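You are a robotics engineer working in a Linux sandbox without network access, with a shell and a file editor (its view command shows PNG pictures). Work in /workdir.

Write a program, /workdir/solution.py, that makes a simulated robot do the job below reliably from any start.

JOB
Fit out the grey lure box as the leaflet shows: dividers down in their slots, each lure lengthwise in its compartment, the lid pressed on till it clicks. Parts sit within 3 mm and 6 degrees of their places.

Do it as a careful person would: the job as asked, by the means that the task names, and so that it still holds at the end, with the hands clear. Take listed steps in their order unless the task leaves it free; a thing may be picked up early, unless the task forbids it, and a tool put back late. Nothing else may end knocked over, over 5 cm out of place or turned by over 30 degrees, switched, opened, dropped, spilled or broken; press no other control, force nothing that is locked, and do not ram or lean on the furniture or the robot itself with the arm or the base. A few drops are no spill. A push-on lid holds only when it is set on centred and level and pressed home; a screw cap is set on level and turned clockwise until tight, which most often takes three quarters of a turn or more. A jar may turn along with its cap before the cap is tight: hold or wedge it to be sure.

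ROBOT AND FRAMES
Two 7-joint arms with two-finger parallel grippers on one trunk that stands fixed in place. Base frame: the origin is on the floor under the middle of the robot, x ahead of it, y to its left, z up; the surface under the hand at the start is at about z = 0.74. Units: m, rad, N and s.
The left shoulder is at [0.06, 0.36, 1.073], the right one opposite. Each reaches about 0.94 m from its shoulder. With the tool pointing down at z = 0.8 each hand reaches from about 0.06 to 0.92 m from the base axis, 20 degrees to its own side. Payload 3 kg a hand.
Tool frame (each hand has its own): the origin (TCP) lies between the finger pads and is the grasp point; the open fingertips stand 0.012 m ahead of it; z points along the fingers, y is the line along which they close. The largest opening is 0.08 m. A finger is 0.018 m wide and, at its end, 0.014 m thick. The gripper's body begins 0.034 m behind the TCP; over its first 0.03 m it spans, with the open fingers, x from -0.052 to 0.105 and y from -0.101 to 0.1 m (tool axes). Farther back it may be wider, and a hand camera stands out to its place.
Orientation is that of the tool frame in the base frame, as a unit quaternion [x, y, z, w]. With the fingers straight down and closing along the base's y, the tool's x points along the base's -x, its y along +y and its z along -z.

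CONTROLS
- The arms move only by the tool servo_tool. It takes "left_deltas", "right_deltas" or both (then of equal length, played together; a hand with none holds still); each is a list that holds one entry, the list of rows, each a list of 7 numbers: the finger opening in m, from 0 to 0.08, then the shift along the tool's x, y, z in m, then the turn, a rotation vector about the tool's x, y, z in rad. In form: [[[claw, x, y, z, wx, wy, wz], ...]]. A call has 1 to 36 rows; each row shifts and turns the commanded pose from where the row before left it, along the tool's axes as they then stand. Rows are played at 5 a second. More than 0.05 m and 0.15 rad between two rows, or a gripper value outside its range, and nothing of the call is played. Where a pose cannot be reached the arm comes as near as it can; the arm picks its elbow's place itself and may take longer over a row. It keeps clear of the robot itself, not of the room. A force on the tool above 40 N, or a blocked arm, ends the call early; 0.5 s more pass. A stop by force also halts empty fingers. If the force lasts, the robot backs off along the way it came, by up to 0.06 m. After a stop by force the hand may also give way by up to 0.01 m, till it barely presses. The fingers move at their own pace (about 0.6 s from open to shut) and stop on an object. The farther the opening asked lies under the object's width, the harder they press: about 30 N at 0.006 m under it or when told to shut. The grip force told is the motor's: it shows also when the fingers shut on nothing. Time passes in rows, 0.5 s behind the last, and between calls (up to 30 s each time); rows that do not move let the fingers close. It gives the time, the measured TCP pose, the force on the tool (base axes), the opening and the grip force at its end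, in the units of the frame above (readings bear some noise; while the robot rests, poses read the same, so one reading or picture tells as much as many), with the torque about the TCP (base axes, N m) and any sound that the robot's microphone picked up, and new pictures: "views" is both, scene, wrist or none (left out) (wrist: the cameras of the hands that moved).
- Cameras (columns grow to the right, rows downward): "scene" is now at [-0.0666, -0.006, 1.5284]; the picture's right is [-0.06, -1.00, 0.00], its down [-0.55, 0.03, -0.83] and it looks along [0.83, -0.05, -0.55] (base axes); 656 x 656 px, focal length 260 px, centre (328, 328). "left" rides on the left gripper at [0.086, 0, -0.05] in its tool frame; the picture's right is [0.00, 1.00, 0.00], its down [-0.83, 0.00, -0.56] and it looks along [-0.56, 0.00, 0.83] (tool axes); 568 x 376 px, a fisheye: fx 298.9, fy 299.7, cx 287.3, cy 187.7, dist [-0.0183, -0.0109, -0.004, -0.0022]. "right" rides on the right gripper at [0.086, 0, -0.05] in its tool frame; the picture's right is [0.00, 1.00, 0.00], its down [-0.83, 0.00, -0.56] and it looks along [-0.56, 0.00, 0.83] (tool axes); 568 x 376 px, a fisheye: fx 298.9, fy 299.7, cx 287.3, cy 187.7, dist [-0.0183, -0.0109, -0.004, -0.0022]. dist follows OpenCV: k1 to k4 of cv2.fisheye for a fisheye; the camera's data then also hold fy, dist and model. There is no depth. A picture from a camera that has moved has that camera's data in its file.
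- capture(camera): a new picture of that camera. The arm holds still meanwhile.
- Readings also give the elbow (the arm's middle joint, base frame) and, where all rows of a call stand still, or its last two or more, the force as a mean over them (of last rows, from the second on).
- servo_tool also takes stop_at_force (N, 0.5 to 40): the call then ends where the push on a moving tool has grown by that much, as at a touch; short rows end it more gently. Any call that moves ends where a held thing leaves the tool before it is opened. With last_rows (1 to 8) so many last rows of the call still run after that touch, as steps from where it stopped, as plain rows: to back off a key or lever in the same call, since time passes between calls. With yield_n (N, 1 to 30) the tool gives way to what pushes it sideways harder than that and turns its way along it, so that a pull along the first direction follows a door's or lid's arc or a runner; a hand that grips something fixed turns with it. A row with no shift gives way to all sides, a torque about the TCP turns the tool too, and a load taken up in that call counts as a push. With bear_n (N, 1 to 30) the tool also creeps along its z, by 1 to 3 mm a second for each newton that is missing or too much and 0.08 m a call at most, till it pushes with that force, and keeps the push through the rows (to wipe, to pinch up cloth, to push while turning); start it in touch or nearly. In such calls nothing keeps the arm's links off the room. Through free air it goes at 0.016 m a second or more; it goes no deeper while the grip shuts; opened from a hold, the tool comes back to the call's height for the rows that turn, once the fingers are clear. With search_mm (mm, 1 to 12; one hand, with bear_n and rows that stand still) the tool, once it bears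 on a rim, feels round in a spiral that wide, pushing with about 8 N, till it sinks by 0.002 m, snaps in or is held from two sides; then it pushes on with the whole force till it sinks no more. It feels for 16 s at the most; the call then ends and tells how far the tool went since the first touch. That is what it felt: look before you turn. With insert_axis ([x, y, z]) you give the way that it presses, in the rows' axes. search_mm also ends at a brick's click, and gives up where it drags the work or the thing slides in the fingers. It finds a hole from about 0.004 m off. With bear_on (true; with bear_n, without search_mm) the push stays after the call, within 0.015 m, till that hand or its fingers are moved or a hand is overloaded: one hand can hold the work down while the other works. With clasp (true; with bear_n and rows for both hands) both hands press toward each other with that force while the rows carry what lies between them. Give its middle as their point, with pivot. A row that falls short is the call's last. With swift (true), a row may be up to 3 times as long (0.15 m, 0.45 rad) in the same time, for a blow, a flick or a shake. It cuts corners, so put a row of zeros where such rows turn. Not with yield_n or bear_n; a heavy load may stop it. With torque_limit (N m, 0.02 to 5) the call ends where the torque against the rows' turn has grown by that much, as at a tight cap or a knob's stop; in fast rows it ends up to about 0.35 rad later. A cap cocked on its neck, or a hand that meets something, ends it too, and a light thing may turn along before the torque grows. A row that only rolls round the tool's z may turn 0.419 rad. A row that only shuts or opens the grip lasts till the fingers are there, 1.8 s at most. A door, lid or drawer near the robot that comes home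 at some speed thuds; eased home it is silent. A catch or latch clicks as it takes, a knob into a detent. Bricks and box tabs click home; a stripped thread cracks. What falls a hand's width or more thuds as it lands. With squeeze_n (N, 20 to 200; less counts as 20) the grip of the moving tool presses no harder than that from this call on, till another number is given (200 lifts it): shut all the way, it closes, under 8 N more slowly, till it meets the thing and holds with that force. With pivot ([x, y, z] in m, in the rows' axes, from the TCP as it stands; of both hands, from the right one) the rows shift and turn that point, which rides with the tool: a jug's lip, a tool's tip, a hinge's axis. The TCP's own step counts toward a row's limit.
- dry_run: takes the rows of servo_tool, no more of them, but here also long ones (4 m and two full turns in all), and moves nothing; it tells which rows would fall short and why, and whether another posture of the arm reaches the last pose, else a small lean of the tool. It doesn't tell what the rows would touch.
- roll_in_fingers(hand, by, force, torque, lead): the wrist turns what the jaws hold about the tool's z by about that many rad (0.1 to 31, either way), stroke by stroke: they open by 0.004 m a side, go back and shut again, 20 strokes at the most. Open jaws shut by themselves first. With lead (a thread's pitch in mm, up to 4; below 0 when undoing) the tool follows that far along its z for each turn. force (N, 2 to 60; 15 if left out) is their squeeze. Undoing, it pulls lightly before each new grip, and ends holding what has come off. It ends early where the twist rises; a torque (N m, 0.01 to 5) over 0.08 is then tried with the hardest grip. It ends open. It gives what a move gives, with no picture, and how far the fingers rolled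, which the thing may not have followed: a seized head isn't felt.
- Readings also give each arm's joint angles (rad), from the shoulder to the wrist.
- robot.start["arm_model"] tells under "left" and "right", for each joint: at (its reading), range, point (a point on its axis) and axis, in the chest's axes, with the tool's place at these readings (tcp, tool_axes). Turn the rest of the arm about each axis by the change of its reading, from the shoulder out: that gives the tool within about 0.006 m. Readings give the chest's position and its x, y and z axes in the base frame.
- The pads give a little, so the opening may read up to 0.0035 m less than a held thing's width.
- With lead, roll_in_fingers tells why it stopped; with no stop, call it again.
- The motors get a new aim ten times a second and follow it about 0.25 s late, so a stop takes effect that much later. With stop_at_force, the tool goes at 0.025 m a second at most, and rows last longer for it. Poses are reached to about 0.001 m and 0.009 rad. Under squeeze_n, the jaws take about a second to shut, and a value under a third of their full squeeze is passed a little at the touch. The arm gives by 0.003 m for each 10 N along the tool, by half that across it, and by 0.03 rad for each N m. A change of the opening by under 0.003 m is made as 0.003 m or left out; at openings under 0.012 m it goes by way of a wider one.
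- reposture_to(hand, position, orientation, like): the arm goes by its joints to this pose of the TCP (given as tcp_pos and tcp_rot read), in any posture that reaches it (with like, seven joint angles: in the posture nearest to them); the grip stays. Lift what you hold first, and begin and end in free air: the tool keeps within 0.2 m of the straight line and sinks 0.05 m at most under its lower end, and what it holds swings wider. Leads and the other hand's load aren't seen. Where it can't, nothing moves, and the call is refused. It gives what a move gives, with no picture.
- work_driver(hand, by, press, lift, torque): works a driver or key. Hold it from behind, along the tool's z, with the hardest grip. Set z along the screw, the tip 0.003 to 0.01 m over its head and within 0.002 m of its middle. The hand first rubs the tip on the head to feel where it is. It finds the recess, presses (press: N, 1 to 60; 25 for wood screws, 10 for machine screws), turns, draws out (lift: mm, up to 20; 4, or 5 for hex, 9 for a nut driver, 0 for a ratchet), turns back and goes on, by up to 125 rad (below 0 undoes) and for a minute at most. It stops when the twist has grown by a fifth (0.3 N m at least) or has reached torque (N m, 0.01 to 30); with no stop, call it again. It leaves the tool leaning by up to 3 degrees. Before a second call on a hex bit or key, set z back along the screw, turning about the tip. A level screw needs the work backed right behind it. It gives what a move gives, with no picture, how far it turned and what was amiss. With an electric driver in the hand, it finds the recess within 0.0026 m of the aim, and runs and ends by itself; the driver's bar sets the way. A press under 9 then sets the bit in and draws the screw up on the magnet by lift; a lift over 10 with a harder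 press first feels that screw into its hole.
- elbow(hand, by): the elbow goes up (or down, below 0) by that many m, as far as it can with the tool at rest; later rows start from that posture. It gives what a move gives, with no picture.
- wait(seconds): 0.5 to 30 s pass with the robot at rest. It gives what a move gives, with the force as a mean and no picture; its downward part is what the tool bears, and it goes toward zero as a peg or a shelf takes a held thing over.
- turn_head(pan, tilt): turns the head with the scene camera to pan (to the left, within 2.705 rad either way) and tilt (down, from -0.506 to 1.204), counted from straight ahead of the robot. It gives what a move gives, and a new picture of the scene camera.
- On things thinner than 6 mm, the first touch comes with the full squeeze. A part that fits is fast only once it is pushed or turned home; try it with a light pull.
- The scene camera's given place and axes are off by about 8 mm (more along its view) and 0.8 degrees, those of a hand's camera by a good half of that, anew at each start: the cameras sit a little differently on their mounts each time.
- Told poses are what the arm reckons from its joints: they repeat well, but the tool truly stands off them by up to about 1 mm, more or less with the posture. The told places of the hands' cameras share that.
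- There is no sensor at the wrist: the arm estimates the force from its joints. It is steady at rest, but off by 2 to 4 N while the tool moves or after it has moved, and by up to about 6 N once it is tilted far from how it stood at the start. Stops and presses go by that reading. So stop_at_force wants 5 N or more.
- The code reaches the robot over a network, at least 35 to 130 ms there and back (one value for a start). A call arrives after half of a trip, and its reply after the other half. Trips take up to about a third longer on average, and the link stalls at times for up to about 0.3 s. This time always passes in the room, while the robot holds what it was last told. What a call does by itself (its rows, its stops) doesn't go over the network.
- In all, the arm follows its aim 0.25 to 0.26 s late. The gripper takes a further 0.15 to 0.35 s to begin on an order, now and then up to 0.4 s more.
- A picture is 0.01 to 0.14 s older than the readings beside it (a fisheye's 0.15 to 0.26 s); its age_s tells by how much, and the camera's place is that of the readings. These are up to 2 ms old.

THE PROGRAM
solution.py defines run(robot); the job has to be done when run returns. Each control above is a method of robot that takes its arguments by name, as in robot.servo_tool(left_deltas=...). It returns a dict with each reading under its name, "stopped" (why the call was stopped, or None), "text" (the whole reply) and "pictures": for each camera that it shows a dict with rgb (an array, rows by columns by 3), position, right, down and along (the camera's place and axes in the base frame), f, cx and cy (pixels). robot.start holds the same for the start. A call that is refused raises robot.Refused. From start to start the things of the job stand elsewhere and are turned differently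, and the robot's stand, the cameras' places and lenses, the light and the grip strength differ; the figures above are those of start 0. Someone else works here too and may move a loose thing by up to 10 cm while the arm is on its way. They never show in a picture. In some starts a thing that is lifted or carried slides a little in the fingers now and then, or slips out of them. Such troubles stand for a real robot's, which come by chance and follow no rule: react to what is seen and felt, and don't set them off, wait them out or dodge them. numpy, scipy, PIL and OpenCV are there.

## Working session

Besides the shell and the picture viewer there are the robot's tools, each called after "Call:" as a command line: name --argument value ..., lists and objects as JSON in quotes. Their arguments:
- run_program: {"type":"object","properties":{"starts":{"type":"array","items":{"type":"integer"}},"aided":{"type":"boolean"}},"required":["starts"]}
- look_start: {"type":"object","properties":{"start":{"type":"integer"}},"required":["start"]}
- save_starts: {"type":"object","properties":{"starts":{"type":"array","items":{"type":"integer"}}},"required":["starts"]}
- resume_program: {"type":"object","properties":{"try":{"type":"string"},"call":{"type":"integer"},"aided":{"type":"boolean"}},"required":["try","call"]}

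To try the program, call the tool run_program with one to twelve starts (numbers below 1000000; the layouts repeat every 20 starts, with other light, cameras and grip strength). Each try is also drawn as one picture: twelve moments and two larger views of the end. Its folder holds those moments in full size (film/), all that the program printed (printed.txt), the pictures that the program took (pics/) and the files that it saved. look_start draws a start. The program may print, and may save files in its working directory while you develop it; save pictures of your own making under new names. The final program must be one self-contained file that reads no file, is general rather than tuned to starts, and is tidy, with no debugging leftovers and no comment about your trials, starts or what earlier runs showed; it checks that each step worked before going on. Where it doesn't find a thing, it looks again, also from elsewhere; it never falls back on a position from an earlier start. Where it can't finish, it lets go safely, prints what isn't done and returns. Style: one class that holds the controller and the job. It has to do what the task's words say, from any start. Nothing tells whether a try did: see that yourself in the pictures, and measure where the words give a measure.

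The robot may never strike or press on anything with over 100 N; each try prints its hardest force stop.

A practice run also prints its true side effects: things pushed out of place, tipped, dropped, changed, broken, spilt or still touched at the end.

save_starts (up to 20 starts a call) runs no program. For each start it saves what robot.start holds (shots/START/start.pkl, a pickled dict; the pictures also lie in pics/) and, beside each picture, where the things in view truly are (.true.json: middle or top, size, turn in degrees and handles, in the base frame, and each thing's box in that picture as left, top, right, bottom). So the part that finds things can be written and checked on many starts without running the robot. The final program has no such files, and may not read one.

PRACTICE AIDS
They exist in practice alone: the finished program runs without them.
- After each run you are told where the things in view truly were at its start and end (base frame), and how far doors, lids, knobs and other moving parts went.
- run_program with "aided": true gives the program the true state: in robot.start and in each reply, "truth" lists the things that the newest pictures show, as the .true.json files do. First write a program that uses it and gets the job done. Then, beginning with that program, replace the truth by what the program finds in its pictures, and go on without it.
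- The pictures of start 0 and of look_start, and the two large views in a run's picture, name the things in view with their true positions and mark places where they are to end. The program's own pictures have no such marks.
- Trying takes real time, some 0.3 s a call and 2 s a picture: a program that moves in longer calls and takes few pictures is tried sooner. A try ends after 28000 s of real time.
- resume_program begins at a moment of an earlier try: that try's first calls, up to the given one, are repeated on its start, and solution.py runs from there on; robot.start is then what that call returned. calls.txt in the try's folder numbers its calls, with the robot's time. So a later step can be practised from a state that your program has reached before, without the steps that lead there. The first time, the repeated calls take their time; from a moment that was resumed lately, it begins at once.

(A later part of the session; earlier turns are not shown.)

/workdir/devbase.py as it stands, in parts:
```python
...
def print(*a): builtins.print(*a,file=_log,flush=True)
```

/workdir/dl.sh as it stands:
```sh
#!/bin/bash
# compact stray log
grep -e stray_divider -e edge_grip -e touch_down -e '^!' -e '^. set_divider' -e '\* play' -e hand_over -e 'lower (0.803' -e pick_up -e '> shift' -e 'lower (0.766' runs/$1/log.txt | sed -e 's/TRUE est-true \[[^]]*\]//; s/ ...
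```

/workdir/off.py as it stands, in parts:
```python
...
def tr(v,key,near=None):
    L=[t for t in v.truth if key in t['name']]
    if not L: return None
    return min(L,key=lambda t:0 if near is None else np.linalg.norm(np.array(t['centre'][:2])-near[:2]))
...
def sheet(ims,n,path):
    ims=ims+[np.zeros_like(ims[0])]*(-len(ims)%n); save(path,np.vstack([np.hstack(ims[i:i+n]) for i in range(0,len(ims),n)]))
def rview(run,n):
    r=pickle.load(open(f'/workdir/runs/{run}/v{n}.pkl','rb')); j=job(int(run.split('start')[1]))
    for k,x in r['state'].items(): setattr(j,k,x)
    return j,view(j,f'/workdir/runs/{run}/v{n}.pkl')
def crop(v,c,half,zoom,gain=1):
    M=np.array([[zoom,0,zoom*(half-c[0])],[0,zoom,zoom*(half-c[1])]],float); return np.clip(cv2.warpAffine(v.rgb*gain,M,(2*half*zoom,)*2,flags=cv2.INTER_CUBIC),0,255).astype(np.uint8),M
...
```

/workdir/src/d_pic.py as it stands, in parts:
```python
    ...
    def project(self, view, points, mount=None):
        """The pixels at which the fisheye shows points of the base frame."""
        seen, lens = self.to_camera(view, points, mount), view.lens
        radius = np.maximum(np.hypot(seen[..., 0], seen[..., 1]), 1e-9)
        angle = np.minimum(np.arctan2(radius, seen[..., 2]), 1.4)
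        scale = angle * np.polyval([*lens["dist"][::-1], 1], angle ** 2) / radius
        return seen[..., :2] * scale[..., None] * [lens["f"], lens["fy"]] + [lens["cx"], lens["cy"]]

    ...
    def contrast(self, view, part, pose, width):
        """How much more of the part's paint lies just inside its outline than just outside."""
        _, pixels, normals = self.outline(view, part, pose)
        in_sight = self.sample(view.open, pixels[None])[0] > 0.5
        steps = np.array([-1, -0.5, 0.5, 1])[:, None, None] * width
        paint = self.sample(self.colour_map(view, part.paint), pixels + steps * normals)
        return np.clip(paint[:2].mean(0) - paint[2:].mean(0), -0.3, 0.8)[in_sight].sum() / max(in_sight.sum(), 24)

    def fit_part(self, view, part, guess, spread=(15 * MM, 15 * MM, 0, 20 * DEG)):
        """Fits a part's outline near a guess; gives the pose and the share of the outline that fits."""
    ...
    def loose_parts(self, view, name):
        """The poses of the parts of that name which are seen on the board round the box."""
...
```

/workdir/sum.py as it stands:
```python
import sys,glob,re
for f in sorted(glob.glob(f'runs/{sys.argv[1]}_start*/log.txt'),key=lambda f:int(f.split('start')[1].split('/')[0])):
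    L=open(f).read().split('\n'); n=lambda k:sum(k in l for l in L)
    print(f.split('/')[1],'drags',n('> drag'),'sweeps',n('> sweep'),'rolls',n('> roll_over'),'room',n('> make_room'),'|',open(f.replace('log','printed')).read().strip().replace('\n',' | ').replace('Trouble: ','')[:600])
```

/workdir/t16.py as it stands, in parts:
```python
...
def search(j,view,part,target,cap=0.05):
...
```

```bash
cd /workdir && cat > t1.py <<'E'
from off import *
ims=[]
for n in (92,93,96):
    j,v=rview('042_start8',n)
    ims.append(np.clip(v.rgb,0,255).astype(np.uint8))
    part=j.parts['lid']
    t=tr(v,'lid'); print(t)
    for z in (0,0.01,0.02,0.03):
        pose=np.r_[t['centre'][:2],j.board[2]+part.middle+z,np.radians(t['yaw'])]
        p,sh=j.fit_part(v,part,pose); print(n,z,(p-pose)*[1000,1000,1000,57.3],sh,j.contrast(v,part,p,4))
    p,sh=j.fit_part(v,part,pose-[0,0,0.02,0],(0.015,0.015,0.02,0.3)); print('free',p,sh)
    print(j.loose_parts(v,'lid'))
sheet(ims,2,'v/o.png')
E
python3 t1.py; grep -c . runs/042_start8/log.txt; grep -n "\* play" runs/042_start8/log.txt | cut -c1-220; grep -n "\* play" runs/041_start19/log.txt | cut -c1-220
```

```text
{'name': 'clear lid', 'centre': [0.584, 0.297, 0.784], 'size': [0.222, 0.141, 0.026], 'yaw': -95.0, 'tilt': 9, 'foot_top_z': [0.754, 0.814]}
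92 0 [9.1  8.56 0.   5.03] 0.8053680709317458 0.7267229292127821
92 0.01 [3.64 0.41 0.   4.81] 0.7259972746089892 0.6805277930365669
92 0.02 [-1.77  3.31  0.    3.4 ] 0.6019886400101655 0.670896954006619
92 0.03 [-7.1  -2.26  0.    2.17] 0.5021960471866845 0.6330556869506836
free [ 0.6   0.32  0.76 -1.57] 0.943262272397894
[array([0.59, 0.31, 0.77, 1.57])]
{'name': 'clear lid', 'centre': [0.584, 0.297, 0.784], 'size': [0.222, 0.141, 0.026], 'yaw': -95.0, 'tilt': 9, 'foot_top_z': [0.754, 0.814]}
93 0 [5.61 2.39 0.   2.27] 0.588108627466127 0.6496947606404623
93 0.01 [ 2.35 -3.07  0.    3.17] 0.8429391726468134 0.7247125837537978
93 0.02 [-1.22  0.2   0.    3.75] 0.6796466006543564 0.7314141061570909
93 0.03 [-3.48 -2.34  0.    2.54] 0.4159954813152729 0.49683210584852433
free [ 0.58  0.3   0.79 -1.6 ] 0.850834460318754
[]
{'name': 'clear lid', 'centre': [0.584, 0.297, 0.784], 'size': [0.222, 0.141, 0.026], 'yaw': -95.0, 'tilt': 9, 'foot_top_z': [0.754, 0.814]}
96 0 [5.31 2.27 0.   3.1 ] 0.8541361860757126 0.7120305167304145
96 0.01 [ 1.84 -0.52  0.    3.17] 0.8932472132752829 0.76073333952162
96 0.02 [-1.52  1.53  0.    3.73] 0.7892597727293275 0.7735643916659884
96 0.03 [-4.93  4.48  0.    4.65] 0.5505467927784824 0.6709406110975478
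free [ 0.59  0.3   0.78 -1.6 ] 0.8940354673074956
[array([0.59, 0.29, 0.77, 1.54])]
338
116: * play stopped in row 6 (right hand): the held thing left the tool; the commanded pose is now the measured one [] [ -90.1 -152.   815.1   89.8   -0.    -0.2] 0.0
246: * play stopped in row 4 (left hand): the held thing left the tool; the commanded pose is now the measured one [] [  4.2 129.4 850.5 -93.3  -0.2  -0.2] 0.0
243:  * play stopped in row 8 (left hand): the force on the tool changed by as much as was asked; the commanded pose now lies on the row's line, as far along as the tool got ['heard: snap'] [  1.1   1.3 806.2 -90.8   0. 
```

View /workdir/v/o.png

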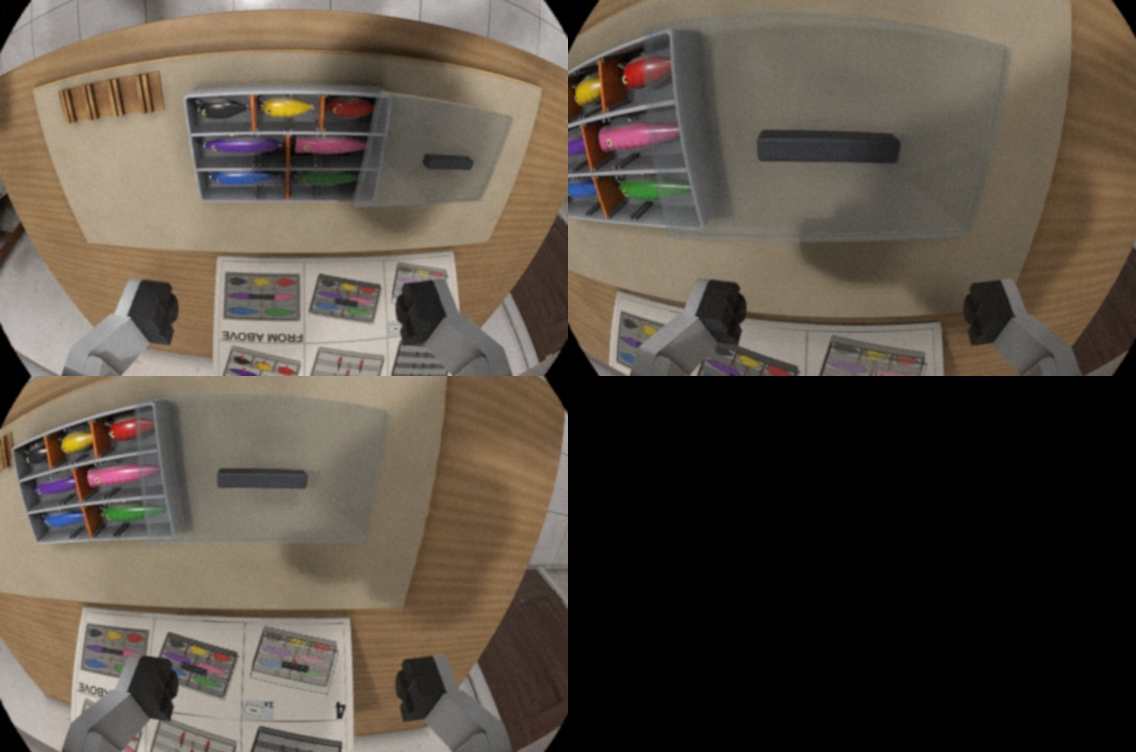

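```bash
cd /workdir && grep -n "red\|close_lid\|limit" runs/042_start17/log.txt | cut -c1-250 | tail -32; ./dl.sh 042_start17 | cut -c1-220 | head -80
```

```text
107: * play stopped in row 7 (left hand): the held thing left the tool; the commanded pose is now the measured one [] [-45.7 -51.8 824.3  -0.2   0.1  -0.1] 0.0
182:  * play stopped in row 8 (left hand): the held thing left the tool; the commanded pose is now the measured one [] [ -68.8 -164.6  805.9   -1.4   -0.1    0. ] 0.0
215:  * play stopped in row 3 (right hand): the force on the tool passed its limit at 40 N (the readings are from after the stop); the commanded pose is now the measured one [] [ -75.3 -180.5  785.1   89.2    0.8    3.1] 0.0481
216: ! take_stray stopped in row 3 (right hand): the force on the tool passed its limit at 40 N (the readings are from after the stop); the commanded pose is now the me
217:! set_divider stopped in row 3 (right hand): the force on the tool passed its limit at 40 N (the readings are from after the stop); the commanded pose is now the me
318:> pack_lure (red) t 717.0 left q [0.2 0.5 0.2] max q1 2.56
319: - find (red) = [ -19.5 -294.7  763.   -96.1] 
320: > make_room (red, [ -19.5 -294.7  763.   -96.1]) t 719.8 left q [0.7 0.9 0.2] max q1 2.56
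325:> pack_lure (red) t 729.8 left q [0.7 0.8 0.2] max q1 2.56
326: - find (red) = [ -21.4 -323.4  763.   -93.1] 
329: - pick_up (red, [ -21.4 -323.4  763.   -93.1]) = [ -23.1 -325.3  761.7  -93.8] gap 0.0175
330: - seat_in_hand (v126, red, [ 5.2 -0.2  4.5  0. ]) = [4.3 1.3 4.5 0. ] TRUE est-true [ 1.2 -1.8 -4.3] rel.box [ -24. -324.] yaw -2.0 tilt 89 z [0.754, 0.779]
331: - seat_in_hand (v127, red, [4.3 1.3 4.5 0. ], [-0. -0. -0.  0.  0.  0.  0.]) = [6.2 1.1 4.5 0. ] TRUE est-true [ 0.8 -0.5 -1.6] rel.box [-45.  73.] yaw 0.0 tilt 88 z [0.799, 0.825]
333: - packed_lure (v128, red) = [-38.1  68.8 767.3 -86.2] err [ 5.8 -2.2  0.   4.3] TRUE est-true [-2.1  2.  -1.7] rel.box [-37.  67.] yaw 6.0 tilt 90 z [0.755, 0.783]
417:> centre_lure (red) t 857.4 left q [0.1 0.5 0.3] max q1 2.56
419: - packed_lure (v145, red) = [-38.3  68.9 767.3 -86.4] err [ 5.8 -2.1  0.   3.9] TRUE est-true [-1.8  1.9 -1.7] rel.box [-37.  67.] yaw 5.0 tilt 90 z [0.755, 0.783]
420: - is_belly_up (v145, red, [-38.3  68.9 767.3 -86.4]) = False 
421: > drag (red, [-38.3  68.9 767.3 -86.4], [-44.1  70.9 767.3 -90.3]) t 858.8 left q [0.1 0.4 0.3] max q1 2.56
425:> centre_lure (red) t 868.1 left q [0.1 0.2 0.3] max q1 2.56
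427: - packed_lure (v146, red) = [-42.4  70.  767.7 -90.9] err [ 1.7 -1.   0.  -0.5] TRUE est-true [-2.3  2.2 -1.3] rel.box [-41.  68.] yaw 1.0 tilt 90 z [0.755, 0.784]
428: - is_belly_up (v146, red, [-42.4  70.  767.7 -90.9]) = False 
429: > drag (red, [-42.4  70.  767.7 -90.9], [-44.   71.  767.7 -90.4]) t 869.4 left q [0.1 0.4 0.3] max q1 2.56
433:> centre_lure (red) t 878.2 left q [0.1 0.2 0.3] max q1 2.56
435: - packed_lure (v147, red) = [-43.8  70.7 767.9 -90.7] err [ 0.3 -0.2  0.  -0.4] TRUE est-true [-1.8  1.9 -1.1] rel.box [-43.  69.] yaw 2.0 tilt 90 z [0.755, 0.784]
436: - is_belly_up (v147, red, [-43.8  70.7 767.9 -90.7]) = False 
451:> close_lid () t 891.3 left q [0.2 0.4 0.3] max q1 2.56
462:< close_lid  = True 
> set_divider ((44.5, 0)) t 16.4 left q [ 0.3 -0.1 0.3] max q1 0.32
 - pick_up (divider, [ -68.8 -164.3 771.5 180.2]) = [ -67.7 -163.7 771.5 179.2] gap 0.0018
< set_divider = True 
> set_divider ((0, 0)) t 67.6 left q [0.2 0.6 0.2] max q1 0.59
 - pick_up (divider, [ -68.8 -207.8 771.5 180.5]) = [ -68. -207.2 771.5 178.7] gap 0.0018
< set_divider = True 
> set_divider ((-44.5, 35.3)) t 115.8 left q [0.2 0.5 0.2] max q1 0.64
 - pick_up (divider, [ -69. -248.9 771.5 0.4]) = [ -68.5 -249.5 771.5 -0.8] gap 0.0018
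< set_divider = True 
> set_divider ((-44.5, -35.3)) t 140.6 left q [0.1 0.4 0.2] max q1 0.70
 - pick_up (divider, [ -69.2 -291.1 771.5 -0.1]) = [ -68.4 -290.9 771.5 -1.2] gap 0.0018
 * play stopped in row 7 (left hand): the held thing left the tool; the commanded pose is now the measured one [] [-45.7 -51.8 824.3 -0.2 0.1 -0.1] 0.
! set_divider the divider left the fingers
> set_divider ((-44.5, -35.3)) t 162.5 left q [ 0.3 -0.1 0.3] max q1 0.75
 - stray_divider (v49) = ([ -47. -113.1 757. 359.9], [47.5 14.5]) rel.box [ -52. -114.] yaw -89.0 tilt 18 z [0.754, 0.782]
 - stray_divider (v50) = ([ -49.5 -112.4 757. 359.9], [48.5 12. ]) rel.box [ -52. -114.] yaw -89.0 tilt 18 z [0.754, 0.782]
 - stray_divider (v51) = ([ -48.7 -112.9 757. 359.9], [49. 12.]) rel.box [ -52. -114.] yaw -89.0 tilt 18 z [0.754, 0.782]
< set_divider = False 
> set_divider ((-44.5, -35.3)) t 188.1 right q [0.5 0.2 0.4] max q1 0.75
 - stray_divider (v58) = None 
 - stray_divider (v59) = ([ -48.8 -113.9 757. 0.8], [49.6 12. ]) rel.box [ -52. -114.] yaw -89.0 tilt 18 z [0.754, 0.782]
 - stray_divider (v60) = ([ -48.8 -113. 757. 359.9], [49.5 12.5]) rel.box [ -52. -114.] yaw -89.0 tilt 18 z [0.754, 0.782]
 - EG = (6.15, [ -48.9 -119.2 766. 89.9 0. 0. ], 0.0495) 
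 - TD at [ -49. -119. 766.6 89.9 0. 0. ]
< set_divider = False 
> set_divider ((-44.5, -35.3)) t 222.3 right q [-0.3 0.4 0.6] max q1 0.75
 - stray_divider (v62) = ([ 43.5 -287.8 757. 45.8], [41.6 31.1]) rel.box [ 44. -287.] yaw 137.0 tilt 90 z [0.754, 0.757]
 - stray_divider (v63) = ([ 43.3 -287.8 757. 45.8], [41.1 30.3]) rel.box [ 44. -287.] yaw 137.0 tilt 90 z [0.754, 0.757]
 - stray_divider (v64) = ([ 43.4 -287.8 757. 44.9], [41. 30.4]) rel.box [ 44. -287.] yaw 137.0 tilt 90 z [0.754, 0.757]
 - EG = (1, [ 43.4 -287.8 766. 44.9 0. 0. ], 0.03041) 
 - TD at [ 43.6 -288. 766.6 44.8 -0.1 -0. ]
< set_divider = False 
> set_divider ((-44.5, -35.3)) t 259.3 right q [-0.4 0.4 0.6] max q1 0.75
 - stray_divider (v66) = ([ 54.9 -311.3 757. 134.9], [42.1 30.4]) rel.box [ 55. -310.] yaw -161.0 tilt 90 z [0.754, 0.757]
 - stray_divider (v67) = ([ 54.6 -309.4 757. 134.9], [41. 30.4]) rel.box [ 55. -310.] yaw -161.0 tilt 90 z [0.754, 0.757]
 - stray_divider (v68) = ([ 54.7 -310.8 757. 134.9], [41. 30.1]) rel.box [ 55. -310.] yaw -161.0 tilt 90 z [0.754, 0.757]
 - EG = (0, [ 54.7 -310.8 766. 44.9 0. 0. ], 0.04101) 
 - TD at [ 55.3 -310.8 766.6 45. -0.1 0.1]
< set_divider = False 
> set_divider ((-44.5, -35.3)) t 296.2 right q [-0.4 0.4 0.6] max q1 0.75
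 - stray_divider (v70) = ([ 53.7 -311.5 757. 224.9], [41.4 31.1]) rel.box [ 54. -310.] yaw -126.0 tilt 90 z [0.754, 0.757]
 - stray_divider (v71) = ([ 53.5 -310.5 757. 224.9], [41. 30.1]) rel.box [ 54. -310.] yaw -126.0 tilt 90 z [0.754, 0.757]
 - stray_divider (v72) = ([ 53.6 -311.1 757. 224.9], [41. 30.4]) rel.box [ 54. -310.] yaw -126.0 tilt 90 z [0.754, 0.757]
 - EG = (0, [ 53.6 -311.1 766. -45.1 0. 0. ], 0.04101) 
 - TD at [ 53.7 -310.5 766.8 -45. -0.2 0.2]
 > hand_over () t 321.1 right q [0.3 0.4 0. ] max q1 0.75
 - lower (0.803, 5, 0.0015) = True at [-22.1 69.5 814.3 -0.2 0.3 0.1] F [-0.4, 0.3, 1.3] 
! set_divider the divider slid in the fingers
 * play stopped in row 8 (left hand): the held thing left the tool; the commanded pose is now the measured one [] [ -68.8 -164.6 805.9 -1.4 -0.1 0. ] 
> set_divider ((-44.5, -35.3)) t 376.6 left q [ 0.2 -0.1 0.4] max q1 1.03
 - stray_divider (v76) = ([ -60. -177.6 757. 89.9], [32. 18.]) rel.box [ -72. -179.] yaw 90.0 tilt 114 z [0.757, 0.771]
 - stray_divider (v77) = ([ -70.3 -180.1 757. 359.9], [44.5 30. ]) rel.box [ -72. -179.] yaw 90.0 tilt 114 z [0.757, 0.771]
 - stray_divider (v78) = ([ -69.5 -179.1 757. 179.9], [45. 32.]) rel.box [ -72. -179.] yaw 90.0 tilt 114 z [0.757, 0.771]
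 - EG = (0, [ -69.5 -179.1 766. 89.9 0. 0. ], 0.045) 
 - TD at [ -70.1 -178.5 766.7 90.2 0.2 -0.2]
! set_divider the fingers missed the fallen divider
> set_divider ((-44.5, -35.3)) t 424.2 right q [0.7 0.2 0.2] max q1 2.45
 - stray_divider (v81) = ([ -68.6 -182.7 757. 359.9], [45.5 28. ]) rel.box [ -73. -179.] yaw 90.0 tilt 114 z [0.757, 0.771]
 - stray_divider (v82) = ([ -70.4 -178.4 757. 179.9], [45. 32.5]) rel.box [ -73. -179.] yaw 90.0 tilt 114 z [0.757, 0.771]
 - stray_divider (v83) = ([ -70.4 -179.2 757. 359.9], [45. 31.]) rel.box [ -73. -179.] yaw 90.0 tilt 114 z [0.757, 0.771]
 - EG = (0, [ -70.4 -179.2 766. 89.9 0. 0. ], 0.045) 
 - TD at [ -70. -178.5 766.6 90. -0.1 0.1]
 * play stopped in row 3 (right hand): the force on the tool passed its limit at 40 N (the readings are from after the stop); the commanded pose is no
! set_divider stopped in row 3 (right hand): the force on the tool passed its limit at 40 N (the readings are from after the stop); the commanded pose
> set_divider ((-44.5, -35.3)) t 465.4 right q [0.1 0.3 0.8] max q1 2.45
 - stray_divider (v86) = ([ -65.5 -178. 757. 347.7], [47. 29.1]) rel.box [ -69. -175.] yaw 90.0 tilt 114 z [0.757, 0.776]
 - stray_divider (v87) = ([ -66.5 -174.3 757. 344.3], [45.4 32. ]) rel.box [ -69. -175.] yaw 90.0 tilt 114 z [0.757, 0.776]
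 - stray_divider (v88) = ([ -66.5 -174. 757. 164. ], [45.4 32.1]) rel.box [ -69. -175.] yaw 90.0 tilt 114 z [0.757, 0.776]
 - EG = (0, [ -66.5 -174. 766. 74. 0. 0. ], 0.0454) 
 - TD at [ -66.2 -174. 778.5 74.2 -0. -0.2]
< set_divider = False 
> set_divider ((-44.5, -35.3)) t 498.0 right q [-0.8 0.5 1. ] max q1 2.45
 - stray_divider (v90) = ([ 37.8 -328.2 757. 226. ], [41.5 31.1]) rel.box [ 37. -328.] yaw 53.0 tilt 90 z [0.754, 0.757]
 - stray_divider (v91) = ([ 37.1 -328.2 757. 226.3], [41.2 30.2]) rel.box [ 37. -328.] yaw 53.0 tilt 90 z [0.754, 0.757]
 - stray_divider (v92) = ([ 37.1 -328. 757. 226.3], [41.2 30.2]) rel.box [ 37. -328.] yaw 53.0 tilt 90 z [0.754, 0.757]
 - EG = (0, [ 37.1 -328. 766. -43.7 0. 0. ], 0.04122) 
 - TD at [ 37.8 -328.6 766.4 -43.7 -0.3 -0. ]
 > hand_over () t 522.2 right q [-0.2 0.3 0.4] max q1 2.45
 - lower (0.803, 5, 0.0015) = True at [-21.6 70.3 814.6 -0.3 0.1 -0. ] F [-1.3, 0.1, 0.9] 
< set_divider = True 
```

```bash
cd /workdir && sed -n '318,334p;417,437p' runs/042_start17/log.txt | cut -c1-230; sed -n '170,182p' runs/042_start17/log.txt | cut -c1-230; cat > t1.py <<'E'
from off import *
ims=[]
for run,n in [('042_start17',124),('042_start17',125),('042_start17',128),('042_start17',147),('042_start17',148),('042_start14',70)]:
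    j,v=rview(run,n); t=tr(v,'red')
    if t is None: continue
    print(n,t)
    ims.append(crop(v,j.project(v,np.array([t['centre']]))[0],75,3)[0])
sheet(ims,3,'v/o.png')
E
python3 t1.py
```

```text
> pack_lure (red) t 717.0 left q [0.2 0.5 0.2] max q1 2.56
 - find (red) = [ -19.5 -294.7  763.   -96.1] 
 > make_room (red, [ -19.5 -294.7  763.   -96.1]) t 719.8 left q [0.7 0.9 0.2] max q1 2.56
  > push ([ 505.4 -169.8  756. ], [ -3.1 -28.8   0. ], 0) t 719.8 left q [0.7 0.9 0.2] max q1 2.56
   - lower (0.768, 6, 0.015) = False at [ -13.9 -249.5  768.5   -5.8   -0.3    0.2] F [-0.2, 0.4, 1.5] 
 < make_room  = True 
< pack_lure  = False 
> pack_lure (red) t 729.8 left q [0.7 0.8 0.2] max q1 2.56
 - find (red) = [ -21.4 -323.4  763.   -93.1] 
   - lower (0.759, 6, 0.0015) = True at [ -23.6 -330.3  764.6  -93.5    0.2   -0.3] F [-1.0, -0.5, 1.1] 
  - touch_down ([ -23.5 -331.2  767.   -93.8    0.     0. ], 0.001) = None at [ -23.3 -330.2  765.7  -93.5    0.2   -0.3]
 - pick_up (red, [ -21.4 -323.4  763.   -93.1]) = [ -23.1 -325.3  761.7  -93.8] gap 0.0175
 - seat_in_hand (v126, red, [ 5.2 -0.2  4.5  0. ]) = [4.3 1.3 4.5 0. ] TRUE est-true [ 1.2 -1.8 -4.3] rel.box [ -24. -324.] yaw -2.0 tilt 89 z [0.754, 0.779]
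 - seat_in_hand (v127, red, [4.3 1.3 4.5 0. ], [-0. -0. -0.  0.  0.  0.  0.]) = [6.2 1.1 4.5 0. ] TRUE est-true [ 0.8 -0.5 -1.6] rel.box [-45.  73.] yaw 0.0 tilt 88 z [0.799, 0.825]
 - see_box (v128) = None [522.   98.1 788.3] yaw -0.50 TRUE est-true [-1.   0.1  0.3] rel.b
 - packed_lure (v128, red) = [-38.1  68.8 767.3 -86.2] err [ 5.8 -2.2  0.   4.3] TRUE est-true [-2.1  2.  -1.7] rel.box [-37.  67.] yaw 6.0 tilt 90 z [0.755, 0.783]
< pack_lure  = True 
> centre_lure (red) t 857.4 left q [0.1 0.5 0.3] max q1 2.56
 - see_box (v145) = None [522.5  98.  788.3] yaw -0.32 TRUE est-true [-0.5  0.   0.3] rel.b
 - packed_lure (v145, red) = [-38.3  68.9 767.3 -86.4] err [ 5.8 -2.1  0.   3.9] TRUE est-true [-1.8  1.9 -1.7] rel.box [-37.  67.] yaw 5.0 tilt 90 z [0.755, 0.783]
 - is_belly_up (v145, red, [-38.3  68.9 767.3 -86.4]) = False 
 > drag (red, [-38.3  68.9 767.3 -86.4], [-44.1  70.9 767.3 -90.3]) t 858.8 left q [0.1 0.4 0.3] max q1 2.56
  - lower (0.7823, 5, 0.003) = True at [-40.7  69.8 791.1   1.4  -0.1  -0.2] F [-1.4, 0.3, 0.8] 
 < drag  = 0.002838 
< centre_lure  = False 
> centre_lure (red) t 868.1 left q [0.1 0.2 0.3] max q1 2.56
 - see_box (v146) = None [522.1  98.3 788.7] yaw -0.38 TRUE est-true [-0.9  0.3  0.7] rel.b
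 - packed_lure (v146, red) = [-42.4  70.  767.7 -90.9] err [ 1.7 -1.   0.  -0.5] TRUE est-true [-2.3  2.2 -1.3] rel.box [-41.  68.] yaw 1.0 tilt 90 z [0.755, 0.784]
 - is_belly_up (v146, red, [-42.4  70.  767.7 -90.9]) = False 
 > drag (red, [-42.4  70.  767.7 -90.9], [-44.   71.  767.7 -90.4]) t 869.4 left q [0.1 0.4 0.3] max q1 2.56
  - lower (0.7827, 5, 0.003) = True at [-43.5  71.  791.4  -0.8  -0.1  -0.3] F [0.0, 0.0, 0.7] 
 < drag  = 0.002698 
< centre_lure  = False 
> centre_lure (red) t 878.2 left q [0.1 0.2 0.3] max q1 2.56
 - see_box (v147) = None [522.   98.2 788.9] yaw -0.30 TRUE est-true [-1.   0.2  0.9] rel.b
 - packed_lure (v147, red) = [-43.8  70.7 767.9 -90.7] err [ 0.3 -0.2  0.  -0.4] TRUE est-true [-1.8  1.9 -1.1] rel.box [-43.  69.] yaw 2.0 tilt 90 z [0.755, 0.784]
 - is_belly_up (v147, red, [-43.8  70.7 767.9 -90.7]) = False 
< centre_lure  = True 
 > take_stray ([  53.6 -311.1  757.   224.9], [41.  30.4]) t 307.4 right q [0.1 0.6 0.2] max q1 0.75
  - free_place ([  53.6 -311.1  757.   224.9]) = [ 581.3 -210.3  754. ] 
  - edge_grip ([  53.6 -311.1  757.   224.9], [41.  30.4]) = (0, [  53.6 -311.1  766.   -45.1    0.     0. ], 0.04101) 
   - lower (0.758, 6, 0.0015) = True at [  53.7 -310.5  766.7  -45.    -0.2    0.2] F [1.0, 1.0, 2.1] 
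  - touch_down ([  53.6 -311.1  766.   -45.1    0.     0. ], 0.0005, 0.013) = None at [  53.7 -310.5  766.8  -45.    -0.2    0.2]
  > hand_over () t 321.1 right q [0.3 0.4 0. ] max q1 0.75
  - lower (0.803, 5, 0.0015) = True at [-22.1  69.5 814.3  -0.2   0.3   0.1] F [-0.4, 0.3, 1.3] 
 < take_stray  = 0.0263 
 - see_box (v73) = None [524.9 102.2 789.3] yaw -0.44 TRUE est-true [-1.1  2.2  1.3] rel.b
 - divider_foot (v73, 0.0263) = [ 3.1  0.1 26.3] TRUE est-true [-2.4  1.2  0.6] rel.box [-44. -36.] yaw -90.0 tilt 2 z [0.797, 0.827]
! set_divider the divider slid in the fingers
> withdraw () t 356.6 left q [ 0.8  0.4 -0.1] max q1 1.03
  * play stopped in row 8 (left hand): the held thing left the tool; the commanded pose is now the measured one [] [ -68.8 -164.6  805.9   -1.4   -0.1    0. ] 0.0
124 {'name': 'red crankbait lure', 'centre': [0.499, -0.226, 0.766], 'size': [0.018, 0.024, 0.055], 'yaw': -6.0, 'tilt': 90, 'foot_top_z': [0.754, 0.778]}
125 {'name': 'red crankbait lure', 'centre': [0.499, -0.226, 0.766], 'size': [0.018, 0.024, 0.055], 'yaw': -6.0, 'tilt': 90, 'foot_top_z': [0.754, 0.778]}
128 {'name': 'red crankbait lure', 'centre': [0.486, 0.165, 0.769], 'size': [0.018, 0.024, 0.055], 'yaw': 6.0, 'tilt': 90, 'foot_top_z': [0.755, 0.783]}
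147 {'name': 'red crankbait lure', 'centre': [0.48, 0.167, 0.769], 'size': [0.018, 0.024, 0.055], 'yaw': 2.0, 'tilt': 90, 'foot_top_z': [0.755, 0.784]}
148 {'name': 'red crankbait lure', 'centre': [0.48, 0.167, 0.769], 'size': [0.018, 0.024, 0.055], 'yaw': 2.0, 'tilt': 90, 'foot_top_z': [0.755, 0.784]}
70 {'name': 'red crankbait lure', 'centre': [0.531, 0.116, 0.767], 'size': [0.018, 0.024, 0.055], 'yaw': -78.0, 'tilt': 90, 'foot_top_z': [0.758, 0.776]}
```

View /workdir/v/o.png

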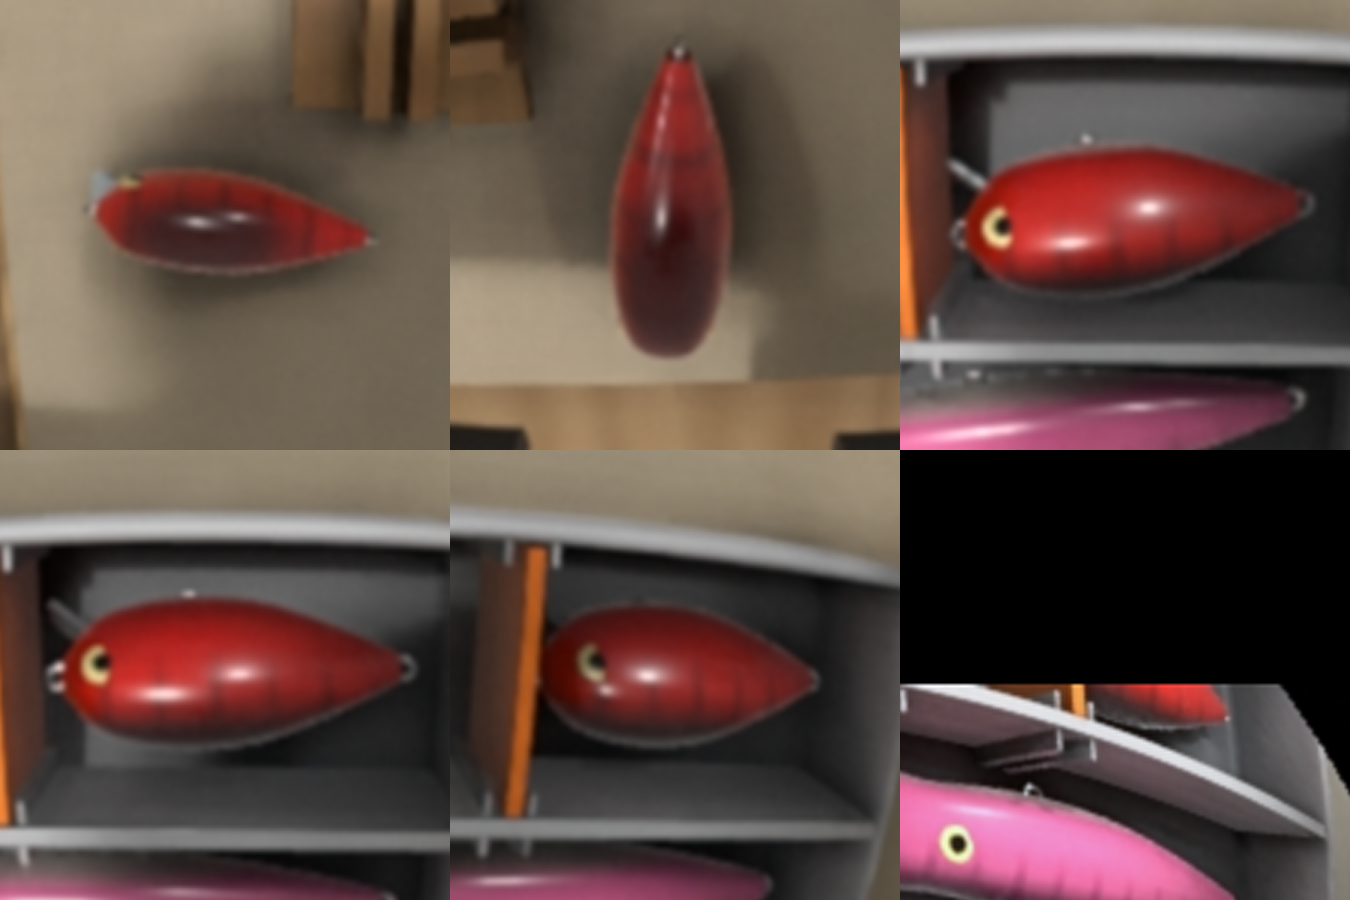

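```bash
cd /workdir && cat > t1.py <<'E'
import glob,re,collections
D=collections.defaultdict(list)
for f in sorted(glob.glob('runs/0[1-4]*_start*/log.txt')):
    last={}
    L=open(f).read().split('\n')
    for i,l in enumerate(L):
        m=re.search(r'packed_lure \((v\d+), (\w+)\).*yaw (\S+) tilt (\d+) z \[(\S+), (\S+)\]',l)
        if m: last[m[2]]=(m[1],float(m[3]),int(m[4]),float(m[5]),float(m[6]))
        m=re.search(r'> drag \((\w+),',l)
        if m:
            for k in L[i+1:i+5]:
                r=re.search(r'< drag  = (\S+)',k)
                if r and m[1] in last: D[m[1]].append((round(float(r[1])*1000,1),f.split('/')[1],)+last[m[1]]); break
import numpy as np
for n,v in D.items():
    a=np.array([x[0] for x in v]); print(n,len(a),np.percentile(a,[0,5,50,95,100]))
    for x in v:
        if x[0]>0.8 or x[6]-x[5]>0.0235: print('    ',x)
E
python3 t1.py; python3 sum.py 042 | cut -c1-100
```

```text
042_start4 drags 7 sweeps 0 rolls 0 room 1 | The box is fitted out.
042_start8 drags 7 sweeps 0 rolls 0 room 2 | the red left the fingers | the lid left the fingers | n
042_start9 drags 12 sweeps 0 rolls 0 room 1 | the divider left the fingers | the fingers missed the 
042_start14 drags 5 sweeps 0 rolls 0 room 1 | The box is fitted out.
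042_start17 drags 8 sweeps 0 rolls 0 room 4 | the divider left the fingers | the divider slid in the
042_start18 drags 8 sweeps 0 rolls 0 room 1 | The box is fitted out.Traceback (most recent call last):
  File "/workdir/t1.py", line 13, in <module>
    if r and m[1] in last: D[m[1]].append((round(float(r[1])*1000,1),f.split('/')[1],)+last[m[1]]); break
                                                 ~~~~~^^^^^^
ValueError: could not convert string to float: 'True'
```

```bash
cd /workdir && sed -i 's/< drag  = (\\S+)/< drag  = ([-0-9.e]+)$/; s/,k)$/,k.strip())/' t1.py && python3 t1.py
```

```text
purple 7 [-1.2  -1.17 -1.   -0.53 -0.5 ]
black 17 [-1.5  -1.42 -0.7   0.02  0.1 ]
green 11 [-1.1  -1.   -0.4   0.15  0.2 ]
pink 10 [-1.8   -1.485 -0.75  -0.545 -0.5  ]
red 11 [-1.3  -1.25 -0.8   2.75  2.8 ]
     (2.8, '042_start17', 'v145', 5.0, 90, 0.755, 0.783)
     (2.7, '042_start17', 'v146', 1.0, 90, 0.755, 0.784)
yellow 9 [-1.4  -1.36 -1.   -0.9  -0.9 ]
blue 11 [-1.7 -1.3 -0.6  2.9  3. ]
     (3.0, '041_start19', 'v69', -6.0, 90, 0.755, 0.781)
     (2.8, '042_start9', 'v89', -175.0, 90, 0.755, 0.781)
```

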